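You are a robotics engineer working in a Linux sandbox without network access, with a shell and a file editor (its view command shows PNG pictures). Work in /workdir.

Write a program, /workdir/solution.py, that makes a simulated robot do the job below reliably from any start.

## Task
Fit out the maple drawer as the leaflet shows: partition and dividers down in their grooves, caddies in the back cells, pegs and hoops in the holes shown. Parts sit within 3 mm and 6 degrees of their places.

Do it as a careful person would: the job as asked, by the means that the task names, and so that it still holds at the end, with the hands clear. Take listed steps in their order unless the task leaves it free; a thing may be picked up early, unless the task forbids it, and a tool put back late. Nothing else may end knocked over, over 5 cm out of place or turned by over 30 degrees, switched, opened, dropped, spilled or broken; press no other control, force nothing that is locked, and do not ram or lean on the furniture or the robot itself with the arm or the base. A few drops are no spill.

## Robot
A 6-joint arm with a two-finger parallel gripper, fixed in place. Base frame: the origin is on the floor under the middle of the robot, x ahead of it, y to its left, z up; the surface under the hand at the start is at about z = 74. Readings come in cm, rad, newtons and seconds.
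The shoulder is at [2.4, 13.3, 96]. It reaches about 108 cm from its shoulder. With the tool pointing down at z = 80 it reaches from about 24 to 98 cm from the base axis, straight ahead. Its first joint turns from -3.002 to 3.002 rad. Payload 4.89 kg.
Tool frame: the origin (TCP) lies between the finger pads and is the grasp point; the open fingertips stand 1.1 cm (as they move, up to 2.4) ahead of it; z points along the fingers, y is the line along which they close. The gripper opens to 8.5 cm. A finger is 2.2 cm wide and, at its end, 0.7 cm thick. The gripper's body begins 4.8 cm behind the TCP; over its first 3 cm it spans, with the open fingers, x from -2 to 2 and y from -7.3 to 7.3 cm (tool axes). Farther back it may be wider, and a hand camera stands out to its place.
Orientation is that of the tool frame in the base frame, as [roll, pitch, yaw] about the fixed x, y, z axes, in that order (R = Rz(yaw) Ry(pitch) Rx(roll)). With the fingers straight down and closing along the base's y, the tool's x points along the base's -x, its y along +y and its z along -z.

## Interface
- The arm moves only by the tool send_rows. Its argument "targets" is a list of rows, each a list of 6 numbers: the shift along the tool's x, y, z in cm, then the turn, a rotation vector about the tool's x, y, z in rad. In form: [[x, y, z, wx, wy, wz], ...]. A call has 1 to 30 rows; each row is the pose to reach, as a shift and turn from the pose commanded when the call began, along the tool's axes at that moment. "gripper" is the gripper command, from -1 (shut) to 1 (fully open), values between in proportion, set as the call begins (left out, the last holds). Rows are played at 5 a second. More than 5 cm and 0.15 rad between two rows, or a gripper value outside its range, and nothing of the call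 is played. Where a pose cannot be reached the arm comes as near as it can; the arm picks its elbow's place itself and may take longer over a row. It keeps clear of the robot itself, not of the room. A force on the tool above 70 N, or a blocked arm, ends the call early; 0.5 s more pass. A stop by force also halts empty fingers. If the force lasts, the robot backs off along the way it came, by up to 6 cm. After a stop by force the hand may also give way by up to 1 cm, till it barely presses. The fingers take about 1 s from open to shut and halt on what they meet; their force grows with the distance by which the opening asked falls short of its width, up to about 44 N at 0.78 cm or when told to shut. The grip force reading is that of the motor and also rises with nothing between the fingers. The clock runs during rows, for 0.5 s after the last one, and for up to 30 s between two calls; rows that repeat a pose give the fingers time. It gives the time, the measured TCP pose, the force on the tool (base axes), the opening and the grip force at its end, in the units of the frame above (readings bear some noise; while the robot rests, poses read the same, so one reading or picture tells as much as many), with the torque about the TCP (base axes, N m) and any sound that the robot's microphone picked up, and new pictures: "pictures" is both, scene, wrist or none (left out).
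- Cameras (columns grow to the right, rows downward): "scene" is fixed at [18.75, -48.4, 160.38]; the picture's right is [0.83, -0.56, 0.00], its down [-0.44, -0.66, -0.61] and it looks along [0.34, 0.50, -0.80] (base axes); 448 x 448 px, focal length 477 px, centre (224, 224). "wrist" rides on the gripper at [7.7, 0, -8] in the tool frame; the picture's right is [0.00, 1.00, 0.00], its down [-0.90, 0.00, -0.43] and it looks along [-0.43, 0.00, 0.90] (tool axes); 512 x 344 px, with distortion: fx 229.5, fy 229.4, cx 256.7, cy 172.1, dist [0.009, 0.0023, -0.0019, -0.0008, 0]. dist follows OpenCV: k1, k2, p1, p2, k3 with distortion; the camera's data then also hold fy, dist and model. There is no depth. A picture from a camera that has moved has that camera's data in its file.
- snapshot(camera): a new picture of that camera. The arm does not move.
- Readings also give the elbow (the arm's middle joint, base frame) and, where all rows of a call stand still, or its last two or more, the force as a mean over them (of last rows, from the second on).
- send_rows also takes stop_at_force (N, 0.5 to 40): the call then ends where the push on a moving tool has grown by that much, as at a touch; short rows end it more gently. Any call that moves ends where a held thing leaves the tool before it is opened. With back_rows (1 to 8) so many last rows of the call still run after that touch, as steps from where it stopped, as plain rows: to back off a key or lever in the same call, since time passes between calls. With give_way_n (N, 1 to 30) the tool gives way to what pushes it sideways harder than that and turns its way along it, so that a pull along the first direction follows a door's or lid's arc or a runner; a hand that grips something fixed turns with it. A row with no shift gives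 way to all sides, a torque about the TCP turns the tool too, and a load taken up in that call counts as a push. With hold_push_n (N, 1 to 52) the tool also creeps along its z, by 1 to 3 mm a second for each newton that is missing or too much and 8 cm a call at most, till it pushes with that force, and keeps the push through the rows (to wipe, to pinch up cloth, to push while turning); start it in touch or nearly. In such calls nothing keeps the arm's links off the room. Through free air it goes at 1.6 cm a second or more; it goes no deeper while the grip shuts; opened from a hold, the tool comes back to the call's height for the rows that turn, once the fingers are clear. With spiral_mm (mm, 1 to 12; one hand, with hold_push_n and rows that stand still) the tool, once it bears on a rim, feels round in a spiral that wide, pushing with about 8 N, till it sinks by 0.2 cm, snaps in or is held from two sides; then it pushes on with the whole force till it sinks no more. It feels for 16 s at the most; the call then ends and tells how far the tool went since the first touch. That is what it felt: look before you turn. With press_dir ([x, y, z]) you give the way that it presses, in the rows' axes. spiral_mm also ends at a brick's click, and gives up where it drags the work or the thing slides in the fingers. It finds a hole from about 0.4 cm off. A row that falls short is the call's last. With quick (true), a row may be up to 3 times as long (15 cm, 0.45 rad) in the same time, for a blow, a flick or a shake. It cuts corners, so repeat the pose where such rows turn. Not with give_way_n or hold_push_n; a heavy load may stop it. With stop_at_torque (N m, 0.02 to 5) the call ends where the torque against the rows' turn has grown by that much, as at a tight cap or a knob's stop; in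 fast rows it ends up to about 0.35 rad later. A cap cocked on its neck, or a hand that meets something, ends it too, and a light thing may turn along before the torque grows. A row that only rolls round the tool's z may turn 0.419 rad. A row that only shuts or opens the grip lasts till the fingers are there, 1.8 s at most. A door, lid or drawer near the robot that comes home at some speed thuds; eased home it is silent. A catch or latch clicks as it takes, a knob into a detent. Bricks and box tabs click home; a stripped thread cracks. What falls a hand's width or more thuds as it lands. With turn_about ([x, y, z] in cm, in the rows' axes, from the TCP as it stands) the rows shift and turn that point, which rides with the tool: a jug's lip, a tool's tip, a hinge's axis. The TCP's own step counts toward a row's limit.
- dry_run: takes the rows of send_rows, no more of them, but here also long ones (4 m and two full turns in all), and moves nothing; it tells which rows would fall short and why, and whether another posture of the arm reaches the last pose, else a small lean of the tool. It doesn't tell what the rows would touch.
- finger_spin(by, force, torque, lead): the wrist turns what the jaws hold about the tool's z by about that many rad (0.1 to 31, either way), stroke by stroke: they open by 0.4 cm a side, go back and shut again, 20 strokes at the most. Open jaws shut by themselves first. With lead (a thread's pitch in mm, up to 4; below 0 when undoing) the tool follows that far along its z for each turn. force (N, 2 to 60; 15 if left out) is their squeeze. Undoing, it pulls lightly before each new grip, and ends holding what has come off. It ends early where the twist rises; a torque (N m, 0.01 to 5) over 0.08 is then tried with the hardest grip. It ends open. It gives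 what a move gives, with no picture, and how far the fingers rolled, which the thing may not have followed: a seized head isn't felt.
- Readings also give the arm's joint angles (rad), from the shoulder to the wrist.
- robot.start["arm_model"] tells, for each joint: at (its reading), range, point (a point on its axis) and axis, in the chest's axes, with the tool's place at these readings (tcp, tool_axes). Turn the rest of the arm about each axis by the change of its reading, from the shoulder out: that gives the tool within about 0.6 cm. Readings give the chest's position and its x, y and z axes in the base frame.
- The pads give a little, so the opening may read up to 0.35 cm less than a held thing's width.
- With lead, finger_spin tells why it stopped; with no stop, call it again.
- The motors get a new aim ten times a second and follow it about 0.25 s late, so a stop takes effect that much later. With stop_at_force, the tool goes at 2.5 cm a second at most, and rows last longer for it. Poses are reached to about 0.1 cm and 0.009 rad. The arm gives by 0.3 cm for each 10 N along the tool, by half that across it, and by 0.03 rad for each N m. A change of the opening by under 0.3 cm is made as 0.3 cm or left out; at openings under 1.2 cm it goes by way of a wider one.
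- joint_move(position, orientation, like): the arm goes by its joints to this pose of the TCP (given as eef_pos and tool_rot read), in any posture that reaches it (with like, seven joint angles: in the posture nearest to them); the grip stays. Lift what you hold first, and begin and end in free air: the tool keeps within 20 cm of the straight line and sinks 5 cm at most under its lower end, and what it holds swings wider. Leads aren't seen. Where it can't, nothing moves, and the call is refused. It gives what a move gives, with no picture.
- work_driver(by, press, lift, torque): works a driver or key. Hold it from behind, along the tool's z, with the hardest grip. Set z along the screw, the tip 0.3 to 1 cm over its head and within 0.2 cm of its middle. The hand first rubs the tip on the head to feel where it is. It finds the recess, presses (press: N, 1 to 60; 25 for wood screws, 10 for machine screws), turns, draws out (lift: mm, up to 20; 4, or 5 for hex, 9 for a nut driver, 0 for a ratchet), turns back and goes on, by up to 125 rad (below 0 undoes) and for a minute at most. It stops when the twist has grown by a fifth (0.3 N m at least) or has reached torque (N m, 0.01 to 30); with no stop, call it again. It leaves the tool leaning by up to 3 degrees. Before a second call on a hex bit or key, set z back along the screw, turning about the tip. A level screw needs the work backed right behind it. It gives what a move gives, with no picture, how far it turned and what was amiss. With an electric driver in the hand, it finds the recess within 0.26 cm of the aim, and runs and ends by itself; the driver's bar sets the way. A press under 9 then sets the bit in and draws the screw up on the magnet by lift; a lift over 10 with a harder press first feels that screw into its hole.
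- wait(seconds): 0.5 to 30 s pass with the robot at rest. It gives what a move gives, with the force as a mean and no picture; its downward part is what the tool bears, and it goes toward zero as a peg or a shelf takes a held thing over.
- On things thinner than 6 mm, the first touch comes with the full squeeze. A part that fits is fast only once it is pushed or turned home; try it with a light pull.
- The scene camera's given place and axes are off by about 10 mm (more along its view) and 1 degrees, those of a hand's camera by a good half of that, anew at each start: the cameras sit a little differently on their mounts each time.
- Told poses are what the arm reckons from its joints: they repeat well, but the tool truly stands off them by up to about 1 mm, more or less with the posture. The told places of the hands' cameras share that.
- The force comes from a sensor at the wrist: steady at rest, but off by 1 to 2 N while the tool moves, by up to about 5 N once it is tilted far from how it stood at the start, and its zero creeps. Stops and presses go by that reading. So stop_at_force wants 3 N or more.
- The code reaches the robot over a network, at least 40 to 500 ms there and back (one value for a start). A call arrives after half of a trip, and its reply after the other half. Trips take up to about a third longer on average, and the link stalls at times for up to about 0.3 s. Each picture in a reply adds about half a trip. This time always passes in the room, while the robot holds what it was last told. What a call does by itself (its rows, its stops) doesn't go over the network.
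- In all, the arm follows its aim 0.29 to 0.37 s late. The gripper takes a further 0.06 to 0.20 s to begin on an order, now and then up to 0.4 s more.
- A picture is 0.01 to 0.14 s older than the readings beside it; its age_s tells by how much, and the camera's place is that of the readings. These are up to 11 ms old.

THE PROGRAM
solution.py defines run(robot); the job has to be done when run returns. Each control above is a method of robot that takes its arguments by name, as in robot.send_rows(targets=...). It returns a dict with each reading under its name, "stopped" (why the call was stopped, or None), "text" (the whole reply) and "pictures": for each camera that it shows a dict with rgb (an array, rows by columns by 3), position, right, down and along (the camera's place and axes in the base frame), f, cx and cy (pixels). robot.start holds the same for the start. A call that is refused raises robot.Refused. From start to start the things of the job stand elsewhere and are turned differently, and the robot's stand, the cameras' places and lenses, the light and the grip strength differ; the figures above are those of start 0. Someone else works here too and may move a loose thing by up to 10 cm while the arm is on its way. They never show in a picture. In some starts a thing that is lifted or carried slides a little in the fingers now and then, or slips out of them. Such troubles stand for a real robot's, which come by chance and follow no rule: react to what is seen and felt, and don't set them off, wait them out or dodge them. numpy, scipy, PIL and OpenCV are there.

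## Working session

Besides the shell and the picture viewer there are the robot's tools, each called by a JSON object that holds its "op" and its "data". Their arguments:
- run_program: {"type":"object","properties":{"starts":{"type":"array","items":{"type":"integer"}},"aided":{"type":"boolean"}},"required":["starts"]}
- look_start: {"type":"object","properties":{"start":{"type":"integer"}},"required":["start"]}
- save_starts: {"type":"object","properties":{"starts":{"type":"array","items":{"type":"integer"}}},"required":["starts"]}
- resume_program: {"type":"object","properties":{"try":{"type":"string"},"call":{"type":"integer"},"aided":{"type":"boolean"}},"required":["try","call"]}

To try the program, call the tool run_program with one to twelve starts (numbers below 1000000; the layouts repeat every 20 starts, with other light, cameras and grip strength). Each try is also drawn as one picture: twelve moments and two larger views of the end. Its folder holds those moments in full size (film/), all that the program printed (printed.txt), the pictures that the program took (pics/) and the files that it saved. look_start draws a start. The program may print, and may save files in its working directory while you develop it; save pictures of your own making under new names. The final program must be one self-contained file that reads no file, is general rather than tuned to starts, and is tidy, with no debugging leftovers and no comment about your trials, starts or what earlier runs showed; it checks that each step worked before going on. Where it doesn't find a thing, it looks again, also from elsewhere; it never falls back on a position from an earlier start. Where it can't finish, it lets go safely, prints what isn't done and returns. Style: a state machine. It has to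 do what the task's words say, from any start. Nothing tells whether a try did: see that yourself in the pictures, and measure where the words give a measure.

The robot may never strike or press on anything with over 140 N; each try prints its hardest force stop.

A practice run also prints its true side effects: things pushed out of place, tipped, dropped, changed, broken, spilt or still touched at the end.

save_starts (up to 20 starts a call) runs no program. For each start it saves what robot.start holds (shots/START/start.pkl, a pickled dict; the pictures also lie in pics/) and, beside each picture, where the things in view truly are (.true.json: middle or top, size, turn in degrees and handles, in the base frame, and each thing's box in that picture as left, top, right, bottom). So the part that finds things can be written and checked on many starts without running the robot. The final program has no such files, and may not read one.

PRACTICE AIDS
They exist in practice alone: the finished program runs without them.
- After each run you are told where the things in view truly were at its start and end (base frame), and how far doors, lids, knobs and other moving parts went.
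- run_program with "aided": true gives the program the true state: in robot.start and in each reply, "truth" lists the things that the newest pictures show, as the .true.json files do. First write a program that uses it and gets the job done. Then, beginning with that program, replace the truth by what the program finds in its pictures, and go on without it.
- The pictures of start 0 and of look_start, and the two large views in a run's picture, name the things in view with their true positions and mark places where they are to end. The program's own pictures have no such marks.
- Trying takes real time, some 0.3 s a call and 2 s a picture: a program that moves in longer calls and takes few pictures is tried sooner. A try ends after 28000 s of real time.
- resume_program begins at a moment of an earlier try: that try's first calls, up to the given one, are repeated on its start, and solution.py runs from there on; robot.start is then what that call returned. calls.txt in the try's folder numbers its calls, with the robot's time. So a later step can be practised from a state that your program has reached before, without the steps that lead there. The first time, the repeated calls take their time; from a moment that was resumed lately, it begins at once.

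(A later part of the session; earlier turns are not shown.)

View /workdir/dev/t.png

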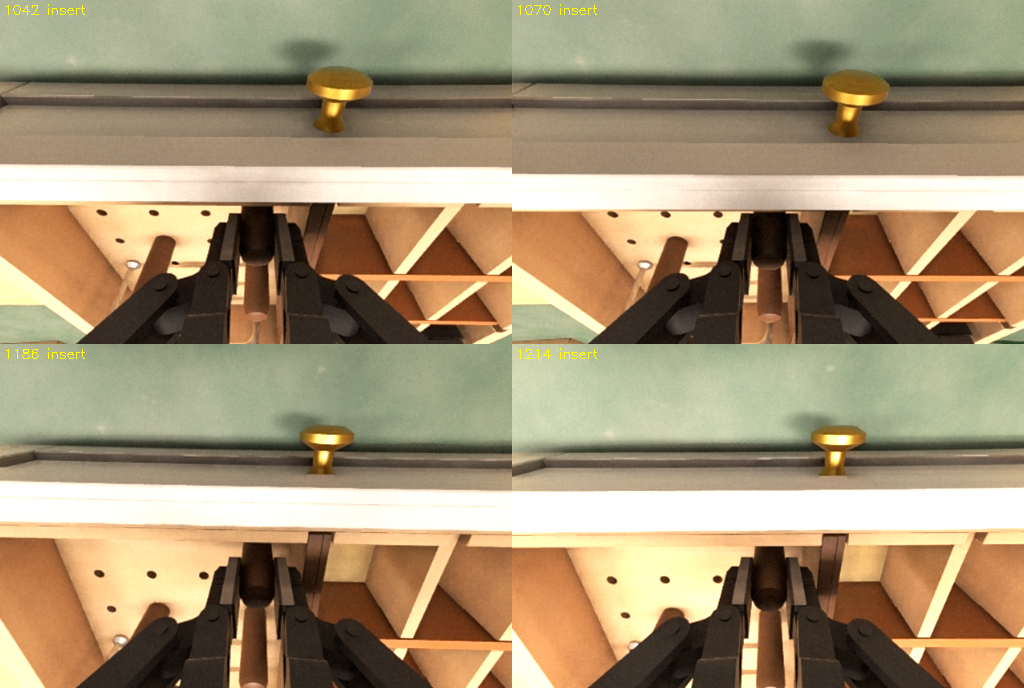

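```bash
cd /workdir; cat src/a_base.py src/b_arm.py src/b2_shapes.py
```

```text
"""Fit out the maple drawer: partition, dividers, caddies, hoops and pegs.

Lengths are in cm, angles in rad, forces in N. The drawer's frame has its origin in the middle
of the hole grid on the pegboard's face, x from the front to the back and y toward the cells.
"""
import collections
import copy
import functools
import itertools

import cv2
import numpy as np
from scipy import ndimage
from scipy.optimize import least_squares
from scipy.spatial import cKDTree
from scipy.spatial.transform import Rotation

# ------------------------------------------------------------------------------ geometry

DOWN = np.diag([-1.0, 1.0, -1.0])
UP = np.array([0.0, 0.0, 1.0])
RANDOM = np.random.default_rng(1)


def turn(vector):
    return cv2.Rodrigues(np.array(vector, float))[0]


def turn_vector(matrix):
    return Rotation.from_matrix(matrix).as_rotvec()


def spin(yaw):
    return turn([0, 0, yaw])


def wrap(yaw):
    return (yaw + np.pi) % (2 * np.pi) - np.pi


def norm(vector):
    return np.linalg.norm(vector, axis=-1)


def unit(vector):
    return vector / np.maximum(norm(vector), 1e-9)[..., None]


def cross(a, b):
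    return np.array([a[1] * b[2] - a[2] * b[1], a[2] * b[0] - a[0] * b[2], a[0] * b[1] - a[1] * b[0]])


def angle(a, b):
    return np.arctan2(norm(cross(a, b)), a @ b)


class Frame:
    """A rigid pose. `a @ b` chains two poses and `a(points)` maps points out of the frame."""

    def __init__(self, p=(0, 0, 0), R=np.eye(3)):
        self.p, self.R = np.array(p, float), np.array(R, float)

    def __call__(self, points):
        return np.asarray(points, float) @ self.R.T + self.p

    def __matmul__(self, other):
        return Frame(self(other.p), self.R @ other.R)

    def inverse(self):
        return Frame(-self.p @ self.R, self.R.T)

    def local(self, points):
        return (np.asarray(points, float) - self.p) @ self.R

    def shifted(self, shift):
        return Frame(self.p + shift, self.R)

    def raised(self, rise):
        return self.shifted(rise * UP)

    def at_height(self, z):
        return self.raised(z - self.p[2])

    def backed(self, way):
        return self.shifted(-way * self.R[:, 2])

    def nudged(self, step):
        """This pose after a shift and a turn (six numbers) along its own axes."""
        return self @ Frame(step[:3], turn(step[3:]))

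    def step_to(self, other):
        return np.r_[self.local(other.p), turn_vector(self.R.T @ other.R)]

    @property
    def yaw(self):
        return np.arctan2(self.R[1, 0], self.R[0, 0])


def level(x, y, z, yaw=0.0):
    return Frame([x, y, z], spin(yaw))


def hinged(point, vector):
    """The pose that turns things about a point."""
    return Frame(point - turn(vector) @ point, turn(vector))


def hand_axes(yaw=0.0, pitch=0.0, roll=0.0):
    """Tool axes; at zero the fingers point down, with the camera on the side of the robot."""
    return spin(yaw) @ turn([0, pitch, 0]) @ turn([roll, 0, 0]) @ DOWN


# ------------------------------------------------------------------------------ the arm

JAW_WIDTHS = [0.0, 0.84, 1.71, 3.04, 4.25, 6.45, 8.53]
JAW_ORDERS = [-1.0, -0.8, -0.6, -0.3, 0.0, 0.5, 1.0]
CAMERA_ON_TOOL = np.array([7.7, 0.0, -8.0])
WRIST_TO_TCP, WRIST_LINK, SIDE_OFFSET, ARM_SPAN = 24.2, 10.0, 13.4, 81.6
ROLL_LIMIT = 3.05


def tip_reach(width):
    """How far the fingertips stand ahead of the TCP at this opening."""
    return 2.4 - 1.3 * (width / 8.5) ** 2.2


def tool_pose(reply):
    return Frame(reply["eef_pos"], Rotation.from_euler("xyz", reply["tool_rot"]).as_matrix())


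class Arm:
    """Moves the tool through poses given in the base frame."""

    def __init__(self, robot):
        self.robot = robot
        self.shoulder = np.add(robot.start["chest position"], robot.start["arm_model"]["point"][0])
        self.read(robot.start)
        self.aim = self.pose

    def read(self, reply):
        self.reply = reply
        self.pose = tool_pose(reply)
        self.force = np.array(reply.get("mean force", reply["wrist_force"]), float)
        self.width = reply["width"]
        self.stopped = bool(reply["stopped"]) or any("out of reach" in key for key in reply)

    def links(self, pose):
        """The wrist's middle, and the directions of its short link and of its offset to the side."""
        wrist = pose.p - WRIST_TO_TCP * pose.R[:, 2]
        x, y, _ = wrist - self.shoulder
        heading = np.arctan2(y, x) - np.arcsin(SIDE_OFFSET / max(np.hypot(x, y), 14.0))
        side = np.array([-np.sin(heading), np.cos(heading), 0.0])
        return wrist, unit(cross(side, pose.R[:, 2])), side

    def wrist_points(self, pose):
        wrist, link, side = self.links(pose)
        return wrist + np.cumsum([0 * link, WRIST_LINK * link, -SIDE_OFFSET * side], 0)

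    def posture(self, pose):
        """The first joint's angle, the last joint's angle and the reach to spare at a pose."""
        wrist, link, side = self.links(pose)
        roll = np.arctan2(cross(link, pose.R[:, 0]) @ pose.R[:, 2], link @ pose.R[:, 0])
        span = norm(wrist + WRIST_LINK * link - SIDE_OFFSET * side - self.shoulder)
        return np.arctan2(-side[0], side[1]), roll, min(ARM_SPAN - span, span - 17.0)

    def reaches(self, pose, spare):
        _, roll, reach = self.posture(pose)
        return reach > spare and abs(roll) < ROLL_LIMIT - 0.1 * min(spare, 0.7)

    def drawn_in(self, pose):
        """The pose, moved toward the shoulder as far as it takes to reach it."""
        inward = unit((self.shoulder - pose.p) * [1, 1, 0])
        poses = (pose.shifted(inward * way) for way in range(30))
        return next((other for other in poses if self.posture(other)[2] > 0.7), pose)

    def split(self, pose):
        """A pose as position, lean and a yaw counted the way the last joint can turn."""
        lean = unit(cross(-UP, pose.R[:, 2])) * angle(-UP, pose.R[:, 2])
        yaw = Frame(R=turn(-lean) @ pose.R @ DOWN).yaw
        heading, roll, _ = self.posture(pose)
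        return np.r_[pose.p, lean, heading - roll + wrap(yaw - heading + roll)]

    def between(self, start, end, stride, swing):
        a, b = self.split(start), self.split(end)
        count = max(norm(b[:3] - a[:3]) / stride, (norm(b[3:6] - a[3:6]) + abs(b[6] - a[6])) / swing)
        count = max(1, int(np.ceil(count)))
        steps = [a + (b - a) * (k + 1) / count for k in range(count)]
        return [Frame(s[:3], turn(s[3:6]) @ spin(s[6]) @ DOWN) for s in steps]

    def play(self, poses, **options):
        """Send one call. Rows count from the robot's own aim, which is followed by where the tool comes to rest."""
        rows = [[float(value) for value in self.aim.step_to(pose)] for pose in poses]
        self.read(self.robot.send_rows(targets=rows, **options))
        self.aim = self.pose if self.stopped or "hold_push_n" in options else poses[-1]
        if rows[-2:-1] == rows[-1:]:
            self.aim = self.aim.nudged(0.3 * self.aim.step_to(self.pose))
        return not self.stopped

    def move(self, *waypoints, stride=4.5, swing=0.13, rest=1, width=None, **options):
        """Go through the waypoints on straight lines; False if the arm was stopped on the way."""
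        poses, start = [], self.aim
        for waypoint in waypoints:
            poses += self.between(start, waypoint, stride, swing)
            start = waypoint
        poses += [start] * rest
        if width is not None:
            options["gripper"] = float(np.interp(width, JAW_WIDTHS, JAW_ORDERS))
        while poses:
            count = 1
            while count < min(30, len(poses)) and norm(self.aim.step_to(poses[count])[3:]) < 2.0:
                count += 1
            batch, poses = poses[:count], poses[count:]
            if not self.play(batch, **options):
                return False
        return True

    def feel(self, pose, force=5.0, stride=0.5):
        """Go slowly toward a pose; False if something was touched first."""
        return self.move(pose, stride=stride, stop_at_force=force)

    def jaws(self, width):
        return self.move(rest=3, width=width)

    def turned_as(self, pose, tolerances):
        return bool((np.abs(turn_vector(pose.R @ self.pose.R.T)) < tolerances).all())

    def settle(self, pose, tolerances):
        """Go to a pose till the tool's turn is right. The motors ignore tiny turns, so it swings in anew each time."""
        self.move(pose, stride=2.5, rest=2)
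        for _ in range(3):
            if not self.stopped and not self.turned_as(pose, tolerances):
                self.move(pose @ Frame(R=turn(RANDOM.normal(size=3) * 0.012)), pose, rest=2)
        return not self.stopped

# ------------------------------------------------------------------------------ shapes

def across(axis):
    """Two unit vectors at right angles to an axis and to each other."""
    first = unit(cross(axis, np.eye(3)[np.argmin(np.abs(axis))]))
    return first, cross(axis, first)


def spaced(start, end, gap, inset=0.0):
    """Points along a line, at most `gap` apart, that keep `inset` away from its ends."""
    start, end = np.array(start, float), np.array(end, float)
    length = norm(end - start)
    inset = min(inset, 0.3 * length)
    count = int(np.ceil((length - 2 * inset) / gap)) + 1
    return start + np.linspace(inset, length - inset, max(count, 2))[:, None] * unit(end - start)


def scattered(points, count):
    """The indices of so many points that lie far apart."""
    chosen, gaps = [], norm(points - points.mean(0))
    for _ in range(count):
        chosen.append(gaps.argmax())
        gaps = np.minimum(gaps, norm(points - points[chosen[-1]]))
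    return chosen


class Solid:
    """A union of convex pieces, each the common part of six slabs (normal, offset, half width)."""

    def __init__(self, slabs=np.zeros((0, 6, 5))):
        self.slabs = np.asarray(slabs, np.float32)

    def __add__(self, other):
        return Solid(np.concatenate([self.slabs, other.slabs]))

    def placed(self, pose):
        normals = self.slabs[..., :3] @ pose.R.T
        return Solid(np.dstack([normals, self.slabs[..., 3] + normals @ pose.p, self.slabs[..., 4]]))

    def heights(self, points):
        flat = np.reshape(points, (-1, 3)).astype(np.float32)
        normals = self.slabs[..., :3].transpose(1, 0, 2)
        return normals @ flat.T - self.slabs[..., 3].T[..., None]

    def gaps(self, points):
        """A lower bound of each piece's distance to each point; negative inside."""
        return (np.abs(self.heights(points)) - self.slabs[..., 4].T[..., None]).max(0)

    def distance(self, points):
        return self.gaps(points).min(0, initial=99.0)

    def near(self, point, radius):
        return Solid(self.slabs[self.gaps(point)[:, 0] < radius])

    def first_hit(self, eye, points):
        """How far along the line from the eye to each point the solid is met; 1 is at the point."""
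        start, hits = self.heights(eye), []
        for batch in np.array_split(points, 1 + len(points) * len(self.slabs) // 40000):
            slope = self.heights(batch) - start
            slope[np.abs(slope) < 1e-6] = 1e-6
            middle, half = -start / slope, (self.slabs[..., 4].T[..., None] - 0.03) / np.abs(slope)
            enter, leave = (middle - half).max(0), (middle + half).min(0)
            hits.append(np.where((enter < leave) & (enter > 0.03), enter, 9.0).min(0, initial=9.0))
        return np.concatenate(hits)


def solid_of(things):
    return sum((shape.solid.placed(pose) for shape, pose in things), Solid())


class Shape:
    """Boxes (low corner, high corner[, pose]) and rods (end, end, radius) that make one body.

    gap: the spacing of points on its edges; core: how deep its colour is sure; pivot: the middle of its thick part;
    radii: about how far it reaches from each of its axes.
    """

    def __init__(self, boxes=(), rods=(), gap=0.45, core=0.2, pivot=None):
        self.core = core
        slabs, edges, skin, self.rods, self.corners = [], [], [], [], []
        for low, high, *pose in boxes:
            pose = pose[0] if pose else Frame()
            middle, half = pose(np.add(low, high) / 2), np.abs(np.subtract(high, low)) / 2
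            slabs.append([[*n, n @ middle, h] for n, h in zip(pose.R.T, half)] * 2)
            self.corners.append(pose(list(itertools.product(*zip(low, high)))))
            for axis, signs in itertools.product(range(3), itertools.product((-1, 1), repeat=2)):
                along, first, second = np.roll(pose.R.T, -axis, 0)
                length, *sides = np.roll(half, -axis)
                first, second = first * signs[0], second * signs[1]
                corner = middle + first * sides[0] + second * sides[1]
                ends = corner - along * length, corner + along * length
                edges += [[point, along, first, second] for point in spaced(*ends, gap, 0.15)]
            ticks = [np.linspace(a, b, 2 + int(abs(b - a) / 1.3)) for a, b in zip(low, high)]
            grid = np.stack(np.meshgrid(*ticks), -1).reshape(-1, 3)
            skin += list(pose(grid[((grid == low) | (grid == high)).any(1)]))
        for start, end, radius in rods:
            start, end = np.array(start, float), np.array(end, float)
            axis, middle = unit(end - start), (start + end) / 2
            first, second = across(axis)
            spokes = [first * np.cos(a) + second * np.sin(a) for a in np.arange(20) * np.pi / 10]
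            slabs.append([[*axis, axis @ middle, norm(end - start) / 2]]
                         + [[*n, n @ middle, 0.97 * radius] for n in spokes[:10:2]])
            for centre, out in ((start, -axis), (end, axis)):
                edges += [[centre + radius * n, cross(axis, n), n, out] for n in spokes if radius > 0.5]
            skin += [p + radius * n for p in spaced(start, end, max(0.6, radius))
                     for n in spokes[::2 if radius > 0.5 else 5]]
            self.rods.append((spaced(start, end, gap, 0.2), axis, radius))
        self.solid = Solid(slabs)
        point, along, first, second = np.array(edges).transpose(1, 0, 2)
        sharp = ((self.solid.distance(point + 0.06 * (first - second)) > 0)
                 & (self.solid.distance(point + 0.06 * (second - first)) > 0))
        self.edges = point[sharp], along[sharp]
        self.skin = np.array(skin)
        self.middle, self.size = (self.skin.min(0) + self.skin.max(0)) / 2, np.ptp(self.skin, axis=0)
        self.foot, self.pivot = self.middle - self.size[2] / 2 * UP, np.array(pivot or self.middle)
        self.radii = norm(self.size * (1 - np.eye(3))) / 3

    def turned(self, axes):
        """The pose that turns the shape about its pivot."""
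        return Frame(self.pivot - axes @ self.pivot, axes)

    def lying(self, axes):
        """The pose with these axes that has the shape's middle over the origin and its lowest point at zero."""
        return Frame(-axes @ self.middle - ((self.skin - self.middle) @ axes[2]).min() * UP, axes)

    def probes(self):
        """A few points deeper in the shape than its core, and a few on its edges and wires with their directions."""
        random = np.random.default_rng(0)
        cloud = self.middle + self.size * random.uniform(-0.5, 0.5, (6000, 3))
        wires = [(line, np.tile(axis, (len(line), 1))) for line, axis, radius in self.rods if radius < 0.5]
        points, directions = map(np.concatenate, zip(self.edges, *wires))
        chosen = scattered(points, 40)
        inner = cloud[self.solid.distance(cloud) < -self.core]
        return inner[scattered(inner, 20)], points[chosen], directions[chosen]

    def outline(self, eye):
        """Points on the edges and contours seen from the eye, and their directions."""
        points, directions = [self.edges[0]], [self.edges[1]]
        for line, axis, radius in self.rods:
            ray = cross(axis, cross(eye - line[0], axis))
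            lean = min(radius / max(norm(ray), 1e-6), 1.0)
            for side in (-1, 1):
                points.append(line + radius * (side * np.sqrt(1 - lean ** 2) * cross(axis, unit(ray))
                                               + lean * unit(ray)))
                directions.append(np.tile(axis, (len(line), 1)))
        points, directions = np.concatenate(points), np.concatenate(directions)
        seen = self.solid.first_hit(eye, points) >= 1
        return points[seen], directions[seen]


def blocks(xs, ys, zs):
    """Boxes for all combinations of the spans (from, to, from, to, ...) along the three axes."""
    spans = [list(zip(cuts[::2], cuts[1::2])) for cuts in (xs, ys, zs)]
    return [tuple(zip(*box)) for box in itertools.product(*spans)]


def mirrored(*cuts):
    return [-cut for cut in cuts[::-1]] + list(cuts)


def strut(start, end, half_x, half_width):
    """A box between two points (y, z) of the tool's closing plane."""
    (y0, z0), (y1, z1) = start, end
    pose = Frame([0, y0, z0], turn([np.arctan2(z1 - z0, y1 - y0), 0, 0]))
    return (-half_x, -0.3, -half_width), (half_x, np.hypot(y1 - y0, z1 - z0) + 0.3, half_width), pose


@functools.lru_cache(None)
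def hand_shape(width):
    """The gripper, the camera and the wrist in the tool frame."""
    tip, half = tip_reach(width), width / 2
    boxes = [((7.0, -1.8, -12.0), (10.4, 1.8, -8.0)), ((3.0, -0.9, -13.5), (8.0, 0.9, -10.0)),
             ((-5.9, -2.0, -12.0), (-3.0, 2.0, -7.4)), ((-2.0, -3.7, -8.0), (2.0, 3.7, -4.8))]
    for side in (-1, 1):
        joint, knuckle = (side * (half + 2.5), tip - 5.1), (side * (5.5 + 0.085 * width), -6.3 - 0.28 * width)
        boxes += [((-1.1, side * half, tip - 3.8), (1.1, side * (half + 0.72), tip)),
                  strut((side * (half + 0.7), tip - 2.7), joint, 1.1, 0.55), strut(joint, knuckle, 1.4, 0.65),
                  strut((side * (half + 0.8), tip - 4.4), (side * 1.3, -7.7), 2.0, 0.7)]
    return Shape(boxes, [((0, 0, -7.3), (0, 0, -19), 4.0), ((0, 0, -19), (0, 0, -29), 5.0)], gap=9.0)


# Each part's frame has its origin in the middle of its top or handle, z up.
PARTITION = Shape(blocks(mirrored(13), (-0.6, 0.2), (-6, 0)) + blocks(mirrored(3.93, 4.87, 13), (0.2, 0.6), (-6, 0)))
LONG_DIVIDER = Shape(blocks(mirrored(13), mirrored(0.4), (-5.6, -2.8))
                     + blocks(mirrored(3.93, 4.87, 13), mirrored(0.4), (-2.8, 0)))
CROSS_DIVIDER = Shape(blocks(mirrored(9.8), mirrored(0.4), (-2.8, 0))
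                      + blocks(mirrored(2.73, 3.67, 9.8), mirrored(0.4), (-5.6, -2.8)))
CADDY = Shape(blocks(mirrored(2.63), mirrored(3.38, 3.63), (-7.4, -3.6))
              + blocks(mirrored(2.38, 2.63), mirrored(3.63), (-7.4, -3.6))
              + blocks(mirrored(2.63), mirrored(3.63), (-7.4, -7.1))
              + blocks(mirrored(2.35), mirrored(0.2), (-7.2, -1.75))
              + blocks(mirrored(1.7), mirrored(0.53), (-1.75, -0.05)), gap=0.35, core=0.06)
HOOP = Shape(rods=[((-2.2, 0, 0), (2.2, 0, 0), 0.73)] + [
    ((s * a[0], 0, a[1]), (s * b[0], 0, b[1]), radius) for s in (-1, 1) for a, b, radius in (
        ((2.2, 0), (5.2, 0), 0.23), ((5.2, 0), (6.08, -0.37), 0.23), ((6.08, -0.37), (6.45, -1.25), 0.23),
        ((6.45, -1.25), (6.45, -6.97), 0.23), ((6.45, -6.97), (6.45, -7.22), 0.76),
        ((6.45, -7.22), (6.45, -8.12), 0.25))], gap=0.35, core=0.35, pivot=(0, 0, 0))
HOOP_PINS = np.array([(-6.45, 0, -8.12), (6.45, 0, -8.12)])
PEG = Shape(rods=[((0, 0, -0.25), (0, 0, -0.85), 0.8), ((0, 0, -0.65), (0, 0, -6.56), 0.98),
                  ((0, 0, -6.56), (0, 0, -7.5), 0.3)], gap=0.3, core=0.35, pivot=(0, 0, -3.4))

RIM = 5.08
DRAWER = Shape(blocks(mirrored(13.21), (-8.96, 29.75), (-2.2, -1)) + blocks(mirrored(12.51), (-8.96, 8.98), (-1, 0))
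               + blocks(mirrored(14.01), (-10.45, -8.96, 29.75, 30.54), (-2.2, RIM))
               + blocks(mirrored(13.21, 14.01), (-8.96, 29.75), (-2.2, RIM))
               + blocks(mirrored(12.51, 13.21), (-8.96, 9.01, 10.28, 16.06, 16.94, 22.46, 23.34, 29.07), (-1, RIM))
               + blocks(mirrored(3.96, 4.83, 13.21), (29.07, 29.75), (-1, RIM))
               + blocks((-15.82, -14.01), (-11.39, 31.49), (-2.2, 6.22)), gap=0.8)
HOLES = np.array([(4.0 * (row - 2.5), 4.3 * (column - 1.5), 0) for row in range(6) for column in range(4)])
RACK = Shape(blocks(mirrored(8.5), mirrored(10.4), (0, 0.8))
             + blocks(mirrored(6.1, 7.9), mirrored(0.57, 3.63, 4.77, 7.83, 8.97, 10.4), (0.8, 2.3)), gap=0.8)
HOOP_BOARD = Shape(blocks(mirrored(9.8), mirrored(9.8), (0, 1.5)), gap=0.8)
LEANING = Frame(R=turn([0, np.pi / 6, 0]))
LEAFLET = Shape([((0, -21, 0), (0.2, 21, 30.3), LEANING)], gap=1.5, core=0.04)
LEAFLET_AND_FOOT = Shape([((-0.4, -22, -1), (0.6, 22, 31), LEANING), ((0, -22, 0), (15, 22, 0.6))], gap=9.0)
```

```bash
cd /workdir; cat src/h_plan.py
```

```text
# ------------------------------------------------------------------------------ planning

HOVER, WIDEST = 6.5, 8.5
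SIGHT = np.array([-0.3, 0.0, 0.954])
Plan = collections.namedtuple("Plan", "cost part grip pick opening aside", defaults=[None] * 5)
Shove = collections.namedtuple("Shove", "part start end drags")


def fits_round(shape, grip, opening):
    """Whether the hand stays clear of the shape that it is to grip, both open and till it is nearly shut on it."""
    def gap(hand):
        return min(shape.solid.distance(grip.tool(hand.skin)).min(),
                   hand.solid.distance(grip.tool.local(shape.skin)).min())

    return gap(hand_shape(round(opening, 1))) > 0.15 and gap(hand_shape(round(grip.width + 0.3, 1))) > -0.05


def remembered(items):
    """An iterator whose copies share what has been worked out once."""
    return itertools.tee(items, 1)[0]


class Planner:
    """Chooses grips and ways that the arm reaches and that keep clear of things; with a slack, less strictly."""

    def __init__(self, arm, world, slack=0.0):
        self.arm, self.world, self.slack = arm, world, slack

    def bolder(self):
        return Planner(self.arm, self.world, 0.3)

    def untried(self, tool):
        """Whether a pose puts the fingers elsewhere than where they have been in vain."""
        return not any(norm(tool.p - other.p) < 1.2 and np.abs(np.diag(tool.R.T @ other.R)).min() > 0.98
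                       for other in self.world.blocked)

    def strain(self, tool, lift):
        """How far the wrist has to roll for a pose of the tool; infinite if the arm cannot work there."""
        if not all(self.arm.reaches(pose, 0.7 - self.slack) for pose in (tool, tool.backed(HOVER), tool.raised(lift))):
            return np.inf
        return 0.04 * self.arm.posture(tool)[1] ** 2

    def crowding(self, tool, widths, obstacles):
        """How near the hand comes to things at a pose and on its way there; infinite if it would touch."""
        gap = np.inf
        for width, back in [(width, 0) for width in widths] + [(max(widths), back) for back in (2, 4.3, HOVER)]:
            gap = min(gap, obstacles.gap(hand_shape(round(width, 1)), tool.backed(back)))
            if gap < 0.1 - self.slack:
                return np.inf
        wrist = self.arm.wrist_points(tool)
        if min(obstacles.solid.distance(wrist).min(), wrist[:, 2].min() - TABLE_Z) < 7.5 - 2 * self.slack:
            return np.inf
        return 1.5 * max(1.2 - gap, 0) ** 2

    def best_tool(self, tools, widths, obstacles, lift, bound):
        """The cost and the pose of the best of these tool poses, if it costs less than the bound."""
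        best = bound, None
        leans = np.arccos(np.clip([-tool.R[2, 2] for tool in tools], -1, 1))
        costs = 2 * leans ** 2 + 0.5 * leans + [0.08 * (3 - np.sum(tool.R * self.arm.aim.R)) for tool in tools]
        for index in np.argsort(costs):
            tool, cost = tools[index], costs[index]
            if cost < best[0] and leans[index] < 1.3 + self.slack / 4:
                cost += self.strain(tool, lift)
                cost += self.crowding(tool, widths, obstacles) if cost < best[0] else 0
                best = (cost, tool) if cost < best[0] else best
        return best

    def place(self, part, hold, width, goals, obstacles=None, bound=np.inf):
        """The cost and the tool's pose for putting a part, held this way, on the best of the goals."""
        tools = [goal @ hold.inverse() for goal in goals]
        tools = [tool for tool in tools if tool.R[2] @ CAMERA_ON_TOOL > 3 - 3 * self.slack]
        obstacles = obstacles or Obstacles(self.world.things(part))
        return self.best_tool(tools, [min(width + 1, WIDEST)], obstacles, part.kind.entry + 2, bound)

    def take(self, part, pose, grip, obstacles, bound=np.inf):
        """The best plan for closing the fingers on a part in a pose with a given grip; or None."""
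        best, tools = Plan(bound), list(filter(self.untried, (pose @ way @ grip.tool for way in part.kind.sames)))
        if not tools or sum(width == grip.width and norm(place - pose(part.shape.middle)) < 3
                            for place, width in self.world.failures) > 2:
            return None
        for spare, extra in ((2.0, 0.0), (1.1, 0.8)):
            opening, least = min(grip.width + spare, WIDEST), grip.cost + extra
            if least < best.cost:
                cost, tool = self.best_tool(tools, [opening, grip.width], obstacles, 3, best.cost - least)
                if tool and fits_round(part.shape, grip, opening):
                    best = Plan(least + cost, part, grip, tool, opening)
        return best if best.part else None

    def pick(self, part, goals, grips, pose=None):
        """The best plan for taking a part, as it is or from another pose, to one of the goals; or None."""
        best, obstacles = Plan(np.inf), Obstacles(self.world.things(part))
        for grip in grips:
            plan = grip.cost < best.cost and self.take(part, pose or part.pose, grip, obstacles, best.cost)
            if plan:
                cost, end = self.place(part, grip.tool.inverse(), grip.width, goals, obstacles, best.cost - plan.cost)
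                best = plan._replace(cost=plan.cost + cost) if end else best
        return best if best.part else None

    def berths(self, part):
        """Poses in the places that parts came from: as supplied, and for a board in the rack also on its end."""
        shape, others = part.shape, Obstacles(self.world.things(part)[2:])
        slots = [slot for owner, slot in self.world.berths if abs(owner.size[1] - shape.size[1]) < 0.1]
        upright = [shape.lying(axes) for axes in HALF_TURNS[:2]]
        if part.kind not in BOARDS:
            poses = [slot @ pose for slot in slots for pose in upright]
            return [pose for pose in poses if others.gap(shape, pose.raised(1.8)) > 0.7], []
        slots = sorted(slots, key=lambda slot: -others.gap(shape, slot.raised(1) @ upright[0]))[:1]
        on_end = [shape.lying(QUARTER_TURNS[3] @ axes).shifted(end * X) for axes in HALF_TURNS for end in (-6.4, 6.4)]
        return [[slot @ pose for slot in slots for pose in poses if others.gap(shape, slot @ pose) > 0.7]
                for poses in (upright, on_end)]

    def clearings(self, part, lies):
        """Poses of a part that lies in one of these ways, at the two places with the most room around them."""
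        table, obstacles, poses = self.world.table, Obstacles(self.world.things(part)), []
        points = table.points[np.abs(norm((table.points - self.arm.shoulder)[..., :2]) - 60) < 17]
        room = np.minimum(0.7 * table.room(points), obstacles.solid.distance(points + 0.5 * UP))
        for _ in range(2):
            point = points[room.argmax()]
            room[norm(points - point) < 20] = 0
            poses += [level(*point, yaw) @ part.shape.lying(axes) for axes in lies for yaw in np.arange(8) * np.pi / 4]
        return [pose for pose in poses if obstacles.gap(part.shape, pose.raised(1.0)) > 0.95
                and table.room(pose(part.shape.skin)).min() > 2]

    def asides(self, part):
        """Yields lists of poses to put a part down in: one move from its slot, two moves, flat, as it is."""
        kind, (upright, on_end), clearings = part.kind, self.berths(part), self.clearings(part, part.kind.lies)

        def leading_to(ends, grips, poses):
            return [pose @ way for pose in poses if ends and self.pick(part, ends, grips, pose) for way in kind.sames]

        goals, ready = self.world.goals(self.world.next_slot(part)), []
        for poses in (upright, on_end if kind in BOARDS else clearings):
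            poses = leading_to(goals, kind.grips, poses)
            ready += poses
            yield poses
        yield on_end if kind in BOARDS else leading_to(ready, kind.all_grips, clearings * (kind is not PEGS))
        yield [pose @ way for pose in clearings for way in kind.sames]
        yield self.clearings(part, [part.pose.R])

    def open_grips(self, part, pose):
        """The grips with which the fingers get round a part in a pose."""
        obstacles = Obstacles(self.world.things(part))
        return (grip for grip in part.kind.all_grips if self.take(part, pose, grip, obstacles))

    def detour(self, part, asides, pose=None):
        """A plan for putting a part aside, as it is or from another pose; or None."""
        grips = list(self.open_grips(part, pose or part.pose))
        for poses in copy.copy(asides) if grips else []:
            plan = poses and self.pick(part, poses, grips, pose)
            if plan:
                return plan._replace(aside=poses)
        return None

    def slides(self, part, way, things=None):
        """Whether a part can go this way without pressing into what it touches or meeting anything else."""
        for thing in self.world.things(part) if things is None else things:
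            obstacle = Obstacles([thing], -np.inf)
            gaps = [obstacle.gap(part.shape, part.pose.shifted(shift)) for shift in spaced(0 * way, way, 0.6)]
            if min(gaps) < (0.4 if gaps[0] > 0.7 else min(gaps[0], 0) - 0.25):
                return False
        return True

    def neighbours(self, part):
        """The caddies, hoops and pegs near a part that may be moved for its sake, the nearest first."""
        gaps = {other: other.shape.solid.distance(other.pose.local(part.pose(part.shape.skin))).min()
                for other in self.world.parts if other.kind in (CADDIES, HOOPS, PEGS) and other is not part
                and (self.world.in_drawer(part) or not other.slot)}
        return [other for other in sorted(gaps, key=gaps.get) if gaps[other] < 9]

    def put_away(self, others, part):
        """A plan for putting one of the others aside, the first that can be, well clear of a part; or None."""
        near = Obstacles([(part.shape, part.pose)], -np.inf)

        def asides(other):
            return ([pose for pose in poses if near.gap(other.shape, pose) > 5] for poses in self.asides(other))

        return next(filter(None, (self.detour(other, remembered(asides(other))) for other in others)), None)

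    def make_room(self, part, method):
        """A plan for putting aside a neighbour, so that a method of the planner will work for the part; or None."""
        near = self.neighbours(part)
        for count in range(len(near)):
            if method(Planner(self.arm, self.world.without(near[:count + 1]))):
                return self.put_away(near[count::-1], part)
        return None

    def passes(self, start, end, obstacles):
        """Whether the shut hand can go straight from one pose to another."""
        return all(self.strain(pose, 0) + self.crowding(pose, [0.0], obstacles) < np.inf
                   for pose in [start] + self.arm.between(start, end, 1.5, 1))

    def roll(self, part, way):
        """A plan for rolling a flat peg this way, as far as the fingertips stay on it; or None."""
        obstacles, axis = Obstacles(self.world.things(part)), part.pose.R[:, 2]
        for behind, lean, shift, half in itertools.product((1.9, 1.3, 0.8), (0, 0.15, 0.3), (0, -1.5, 1.5), (0, np.pi)):
            tilt = turn(lean * cross(UP, way))
            touch = Frame(part.pose(PEG.pivot) + shift * axis + tilt @ ((1.1 - behind) * way + 0.98 * UP),
                          tilt @ hand_axes(np.arctan2(way[1], way[0]) + half)).backed(tip_reach(0))
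            end = touch.shifted(2 * (behind - 0.15) * way)
            if self.passes(touch, end, obstacles):
                return self.slides(part, way) and Shove(part, touch.backed(1.2), end.backed(1.2), True)
        return None

    def roll_free(self, part):
        """A plan for rolling a flat peg toward the nearest place where the fingers can get round it; or None."""
        if part.kind is not PEGS or abs(part.pose.R[2, 2]) > 0.15:
            return None
        bare, ahead = Planner(self.arm, self.world.without(self.neighbours(part))), unit(cross(part.pose.R[:, 2], UP))
        ways = (side * length * ahead for length in np.arange(1.0, 10.0) for side in (-1, 1))
        way = next((unit(way) for way in ways
                    if bare.slides(part, way) and next(bare.open_grips(part, part.pose.shifted(way)), None)), None)
        if way is None:
            return None
        return self.roll(part, way) or self.make_room(part, lambda planner: planner.roll(part, way))

    def stroke(self, part, way, drags):
        """A plan for moving a part this way with the shut fingers, pushing from behind or dragging from above."""
        obstacles, alone = Obstacles(self.world.things(part)), Obstacles([(part.shape, part.pose)])
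        hand, heading, toward = hand_shape(0.0), np.arctan2(way[1], way[0]), -UP if drags else unit(way)
        middle, standing = part.pose(part.shape.pivot), part.kind in BOARDS and abs(part.pose.R[2, 2]) > 0.8
        depths = [0] if drags else [0.7, 0.2, -1.6] if standing else [0.7, 0.2]
        quarters = (0, 2, 1, 3) if drags and standing else (1, 3, 0, 2)
        for aside, lean, depth, quarter in itertools.product((0, 0.5, -0.5), (0, 0.28, -0.28), depths, quarters):
            axes = turn(lean * toward) @ hand_axes(heading + quarter * np.pi / 2)
            tool = Frame(middle + aside * unit(cross(UP, way)), axes).backed(tip_reach(0) - depth)
            poses = (tool.shifted(-back * toward) for back in np.arange(16, -0.3, -0.3))
            touch = next((pose for pose in poses if alone.gap(hand, pose) < 0.1), None)
            start = touch and touch.shifted(-1.2 * toward)
            if start and self.untried(start) and self.passes(start, touch.shifted(way), obstacles):
                return Shove(part, start, touch.shifted(way), drags)
        return None

    def climb(self, part):
        """A plan for dragging a board that lies tilted against something low up onto it; or None."""
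        upward = part.pose.R[:, 2] * np.sign(part.pose.R[2, 2])
        if part.kind in BOARDS and 0.3 < upward[2] < 0.8 and self.slides(part, 3 * upward):
            return self.stroke(part, 4 * upward, True)
        return None

    def shoves(self, part):
        """Yields plans for moving a part along the ground, each with the pose that it leads to."""
        longest = part.pose.R[:, part.shape.size.argmax()]
        flat = part.kind in BOARDS and abs(part.pose.R[2, 1]) > 0.55
        for eighths, length in itertools.product(((0, 4), (2, 6, 1, 3, 5, 7)), (6.0, 9.5, 13.0)):
            for eighth in eighths:
                way = length * spin(np.arctan2(longest[1], longest[0]) + eighth * np.pi / 4) @ X
                if self.world.table.room(part.middle[None] + way)[0] > 7 and self.slides(part, way):
                    drags = flat or part.kind in BOARDS and eighth in (0, 4)
                    shove = self.stroke(part, way, False) or drags and self.stroke(part, way, True)
                    if shove:
                        yield shove, part.pose.shifted(way)

    def options(self, part):
        """Yields a plan for a part, or None, for each way of getting at it, from the simplest on."""
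        slot, asides, shoves = self.world.next_slot(part), remembered(self.asides(part)), remembered(self.shoves(part))
        above = (other for other in self.neighbours(part) if not self.slides(part, 8 * UP, [(other.shape, other.pose)]))
        yield part.askew and self.put_away(above, part)
        yield slot is self.world.empty_slots()[0] and self.pick(part, self.world.goals(slot), part.kind.grips)
        yield self.detour(part, asides)
        yield next((shove for shove, pose in copy.copy(shoves) if self.detour(part, asides, pose)), None)
        yield self.make_room(part, lambda planner: planner.detour(part, asides))
        yield self.roll_free(part)
        yield self.bolder().detour(part, asides)
        others = [shove for shove, _ in shoves]
        yield self.climb(part) or others and others[RANDOM.integers(len(others))]

    def plan(self, parts):
        """The simplest plan for one of these parts. Those in the drawer come first, those under others last."""
        def urgency(part):
            return not self.world.in_drawer(part), not self.slides(part, 6 * UP)

        def distance(part):
            return norm(part.middle - self.world.drawer(self.world.next_slot(part).pose.p))

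        parts = sorted(parts, key=lambda part: (urgency(part), not part.askew, distance(part)))
        for _, group in itertools.groupby(parts, urgency):
            group = list(group)  #dev
            for rank, plans in enumerate(itertools.zip_longest(*map(self.options, group))):
                log("   chose", rank, *["%s %s %s" % (p.middle, p.pose.R[2], bool(q)) for p, q in zip(group, plans) if q or rank and p.askew])  #dev
                if any(plans):
                    return next(filter(None, plans))
        return None

    def uprighting(self, hoop):
        """Tool poses that stand a held hoop up about its feet, so that its free leg cannot sag; if there is room."""
        axis, obstacles = hoop.pose.R[:, 2], Obstacles(self.world.things(hoop))
        poses = [hinged(hoop.pose(HOOP.foot), swing * unit(cross(axis, UP))).raised(0.8) @ self.arm.aim
                 for swing in np.linspace(0, angle(axis, UP), 16)]
        return poses * all(self.strain(pose, 0) + self.crowding(pose, [WIRE], obstacles) < np.inf for pose in poses)

    def route(self, end, held=None):
        """Waypoints that take the hand, and a part in it, over everything to a pose."""
        start, obstacles = self.arm.aim, Obstacles(self.world.things(held))
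        body = np.concatenate([hand_shape(width).skin for width in (0.0, WIDEST)])
        if held:
            body = np.concatenate([body, self.arm.pose.local(held.pose(held.shape.skin))])
        height = min(start.p[2], end.p[2])
        for _ in range(4):
            over = [self.arm.drawn_in(pose.at_height(max(height, pose.p[2]))) for pose in (start, end)]
            path = [over[0]] + self.arm.between(*over, 2.0, 0.1)
            rises = [pose.p[2] + obstacles.rise(pose(body)) + 2.6 for pose in path]
            if all(rise < pose.p[2] + 0.3 for rise, pose in zip(rises, path)):
                break
            height = max(rises)
        return over

    def viewpoint(self, eye, target, yaw):
        """A pose of the tool that puts the camera at the eye, or as near as it gets, looking at the target."""
        inward = unit((self.arm.shoulder - eye) * [1, 1, 0])
        for way in range(0, 60, 2):
            place, axes = eye + way * inward, hand_axes(yaw)
            sight, wanted = axes @ SIGHT, unit(target - place)
            axes = turn(unit(cross(sight, wanted)) * angle(sight, wanted)) @ axes
            pose = Frame(place - axes @ CAMERA_ON_TOOL, axes)
            if self.arm.reaches(pose, 1.5):
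                return pose
        return None
```

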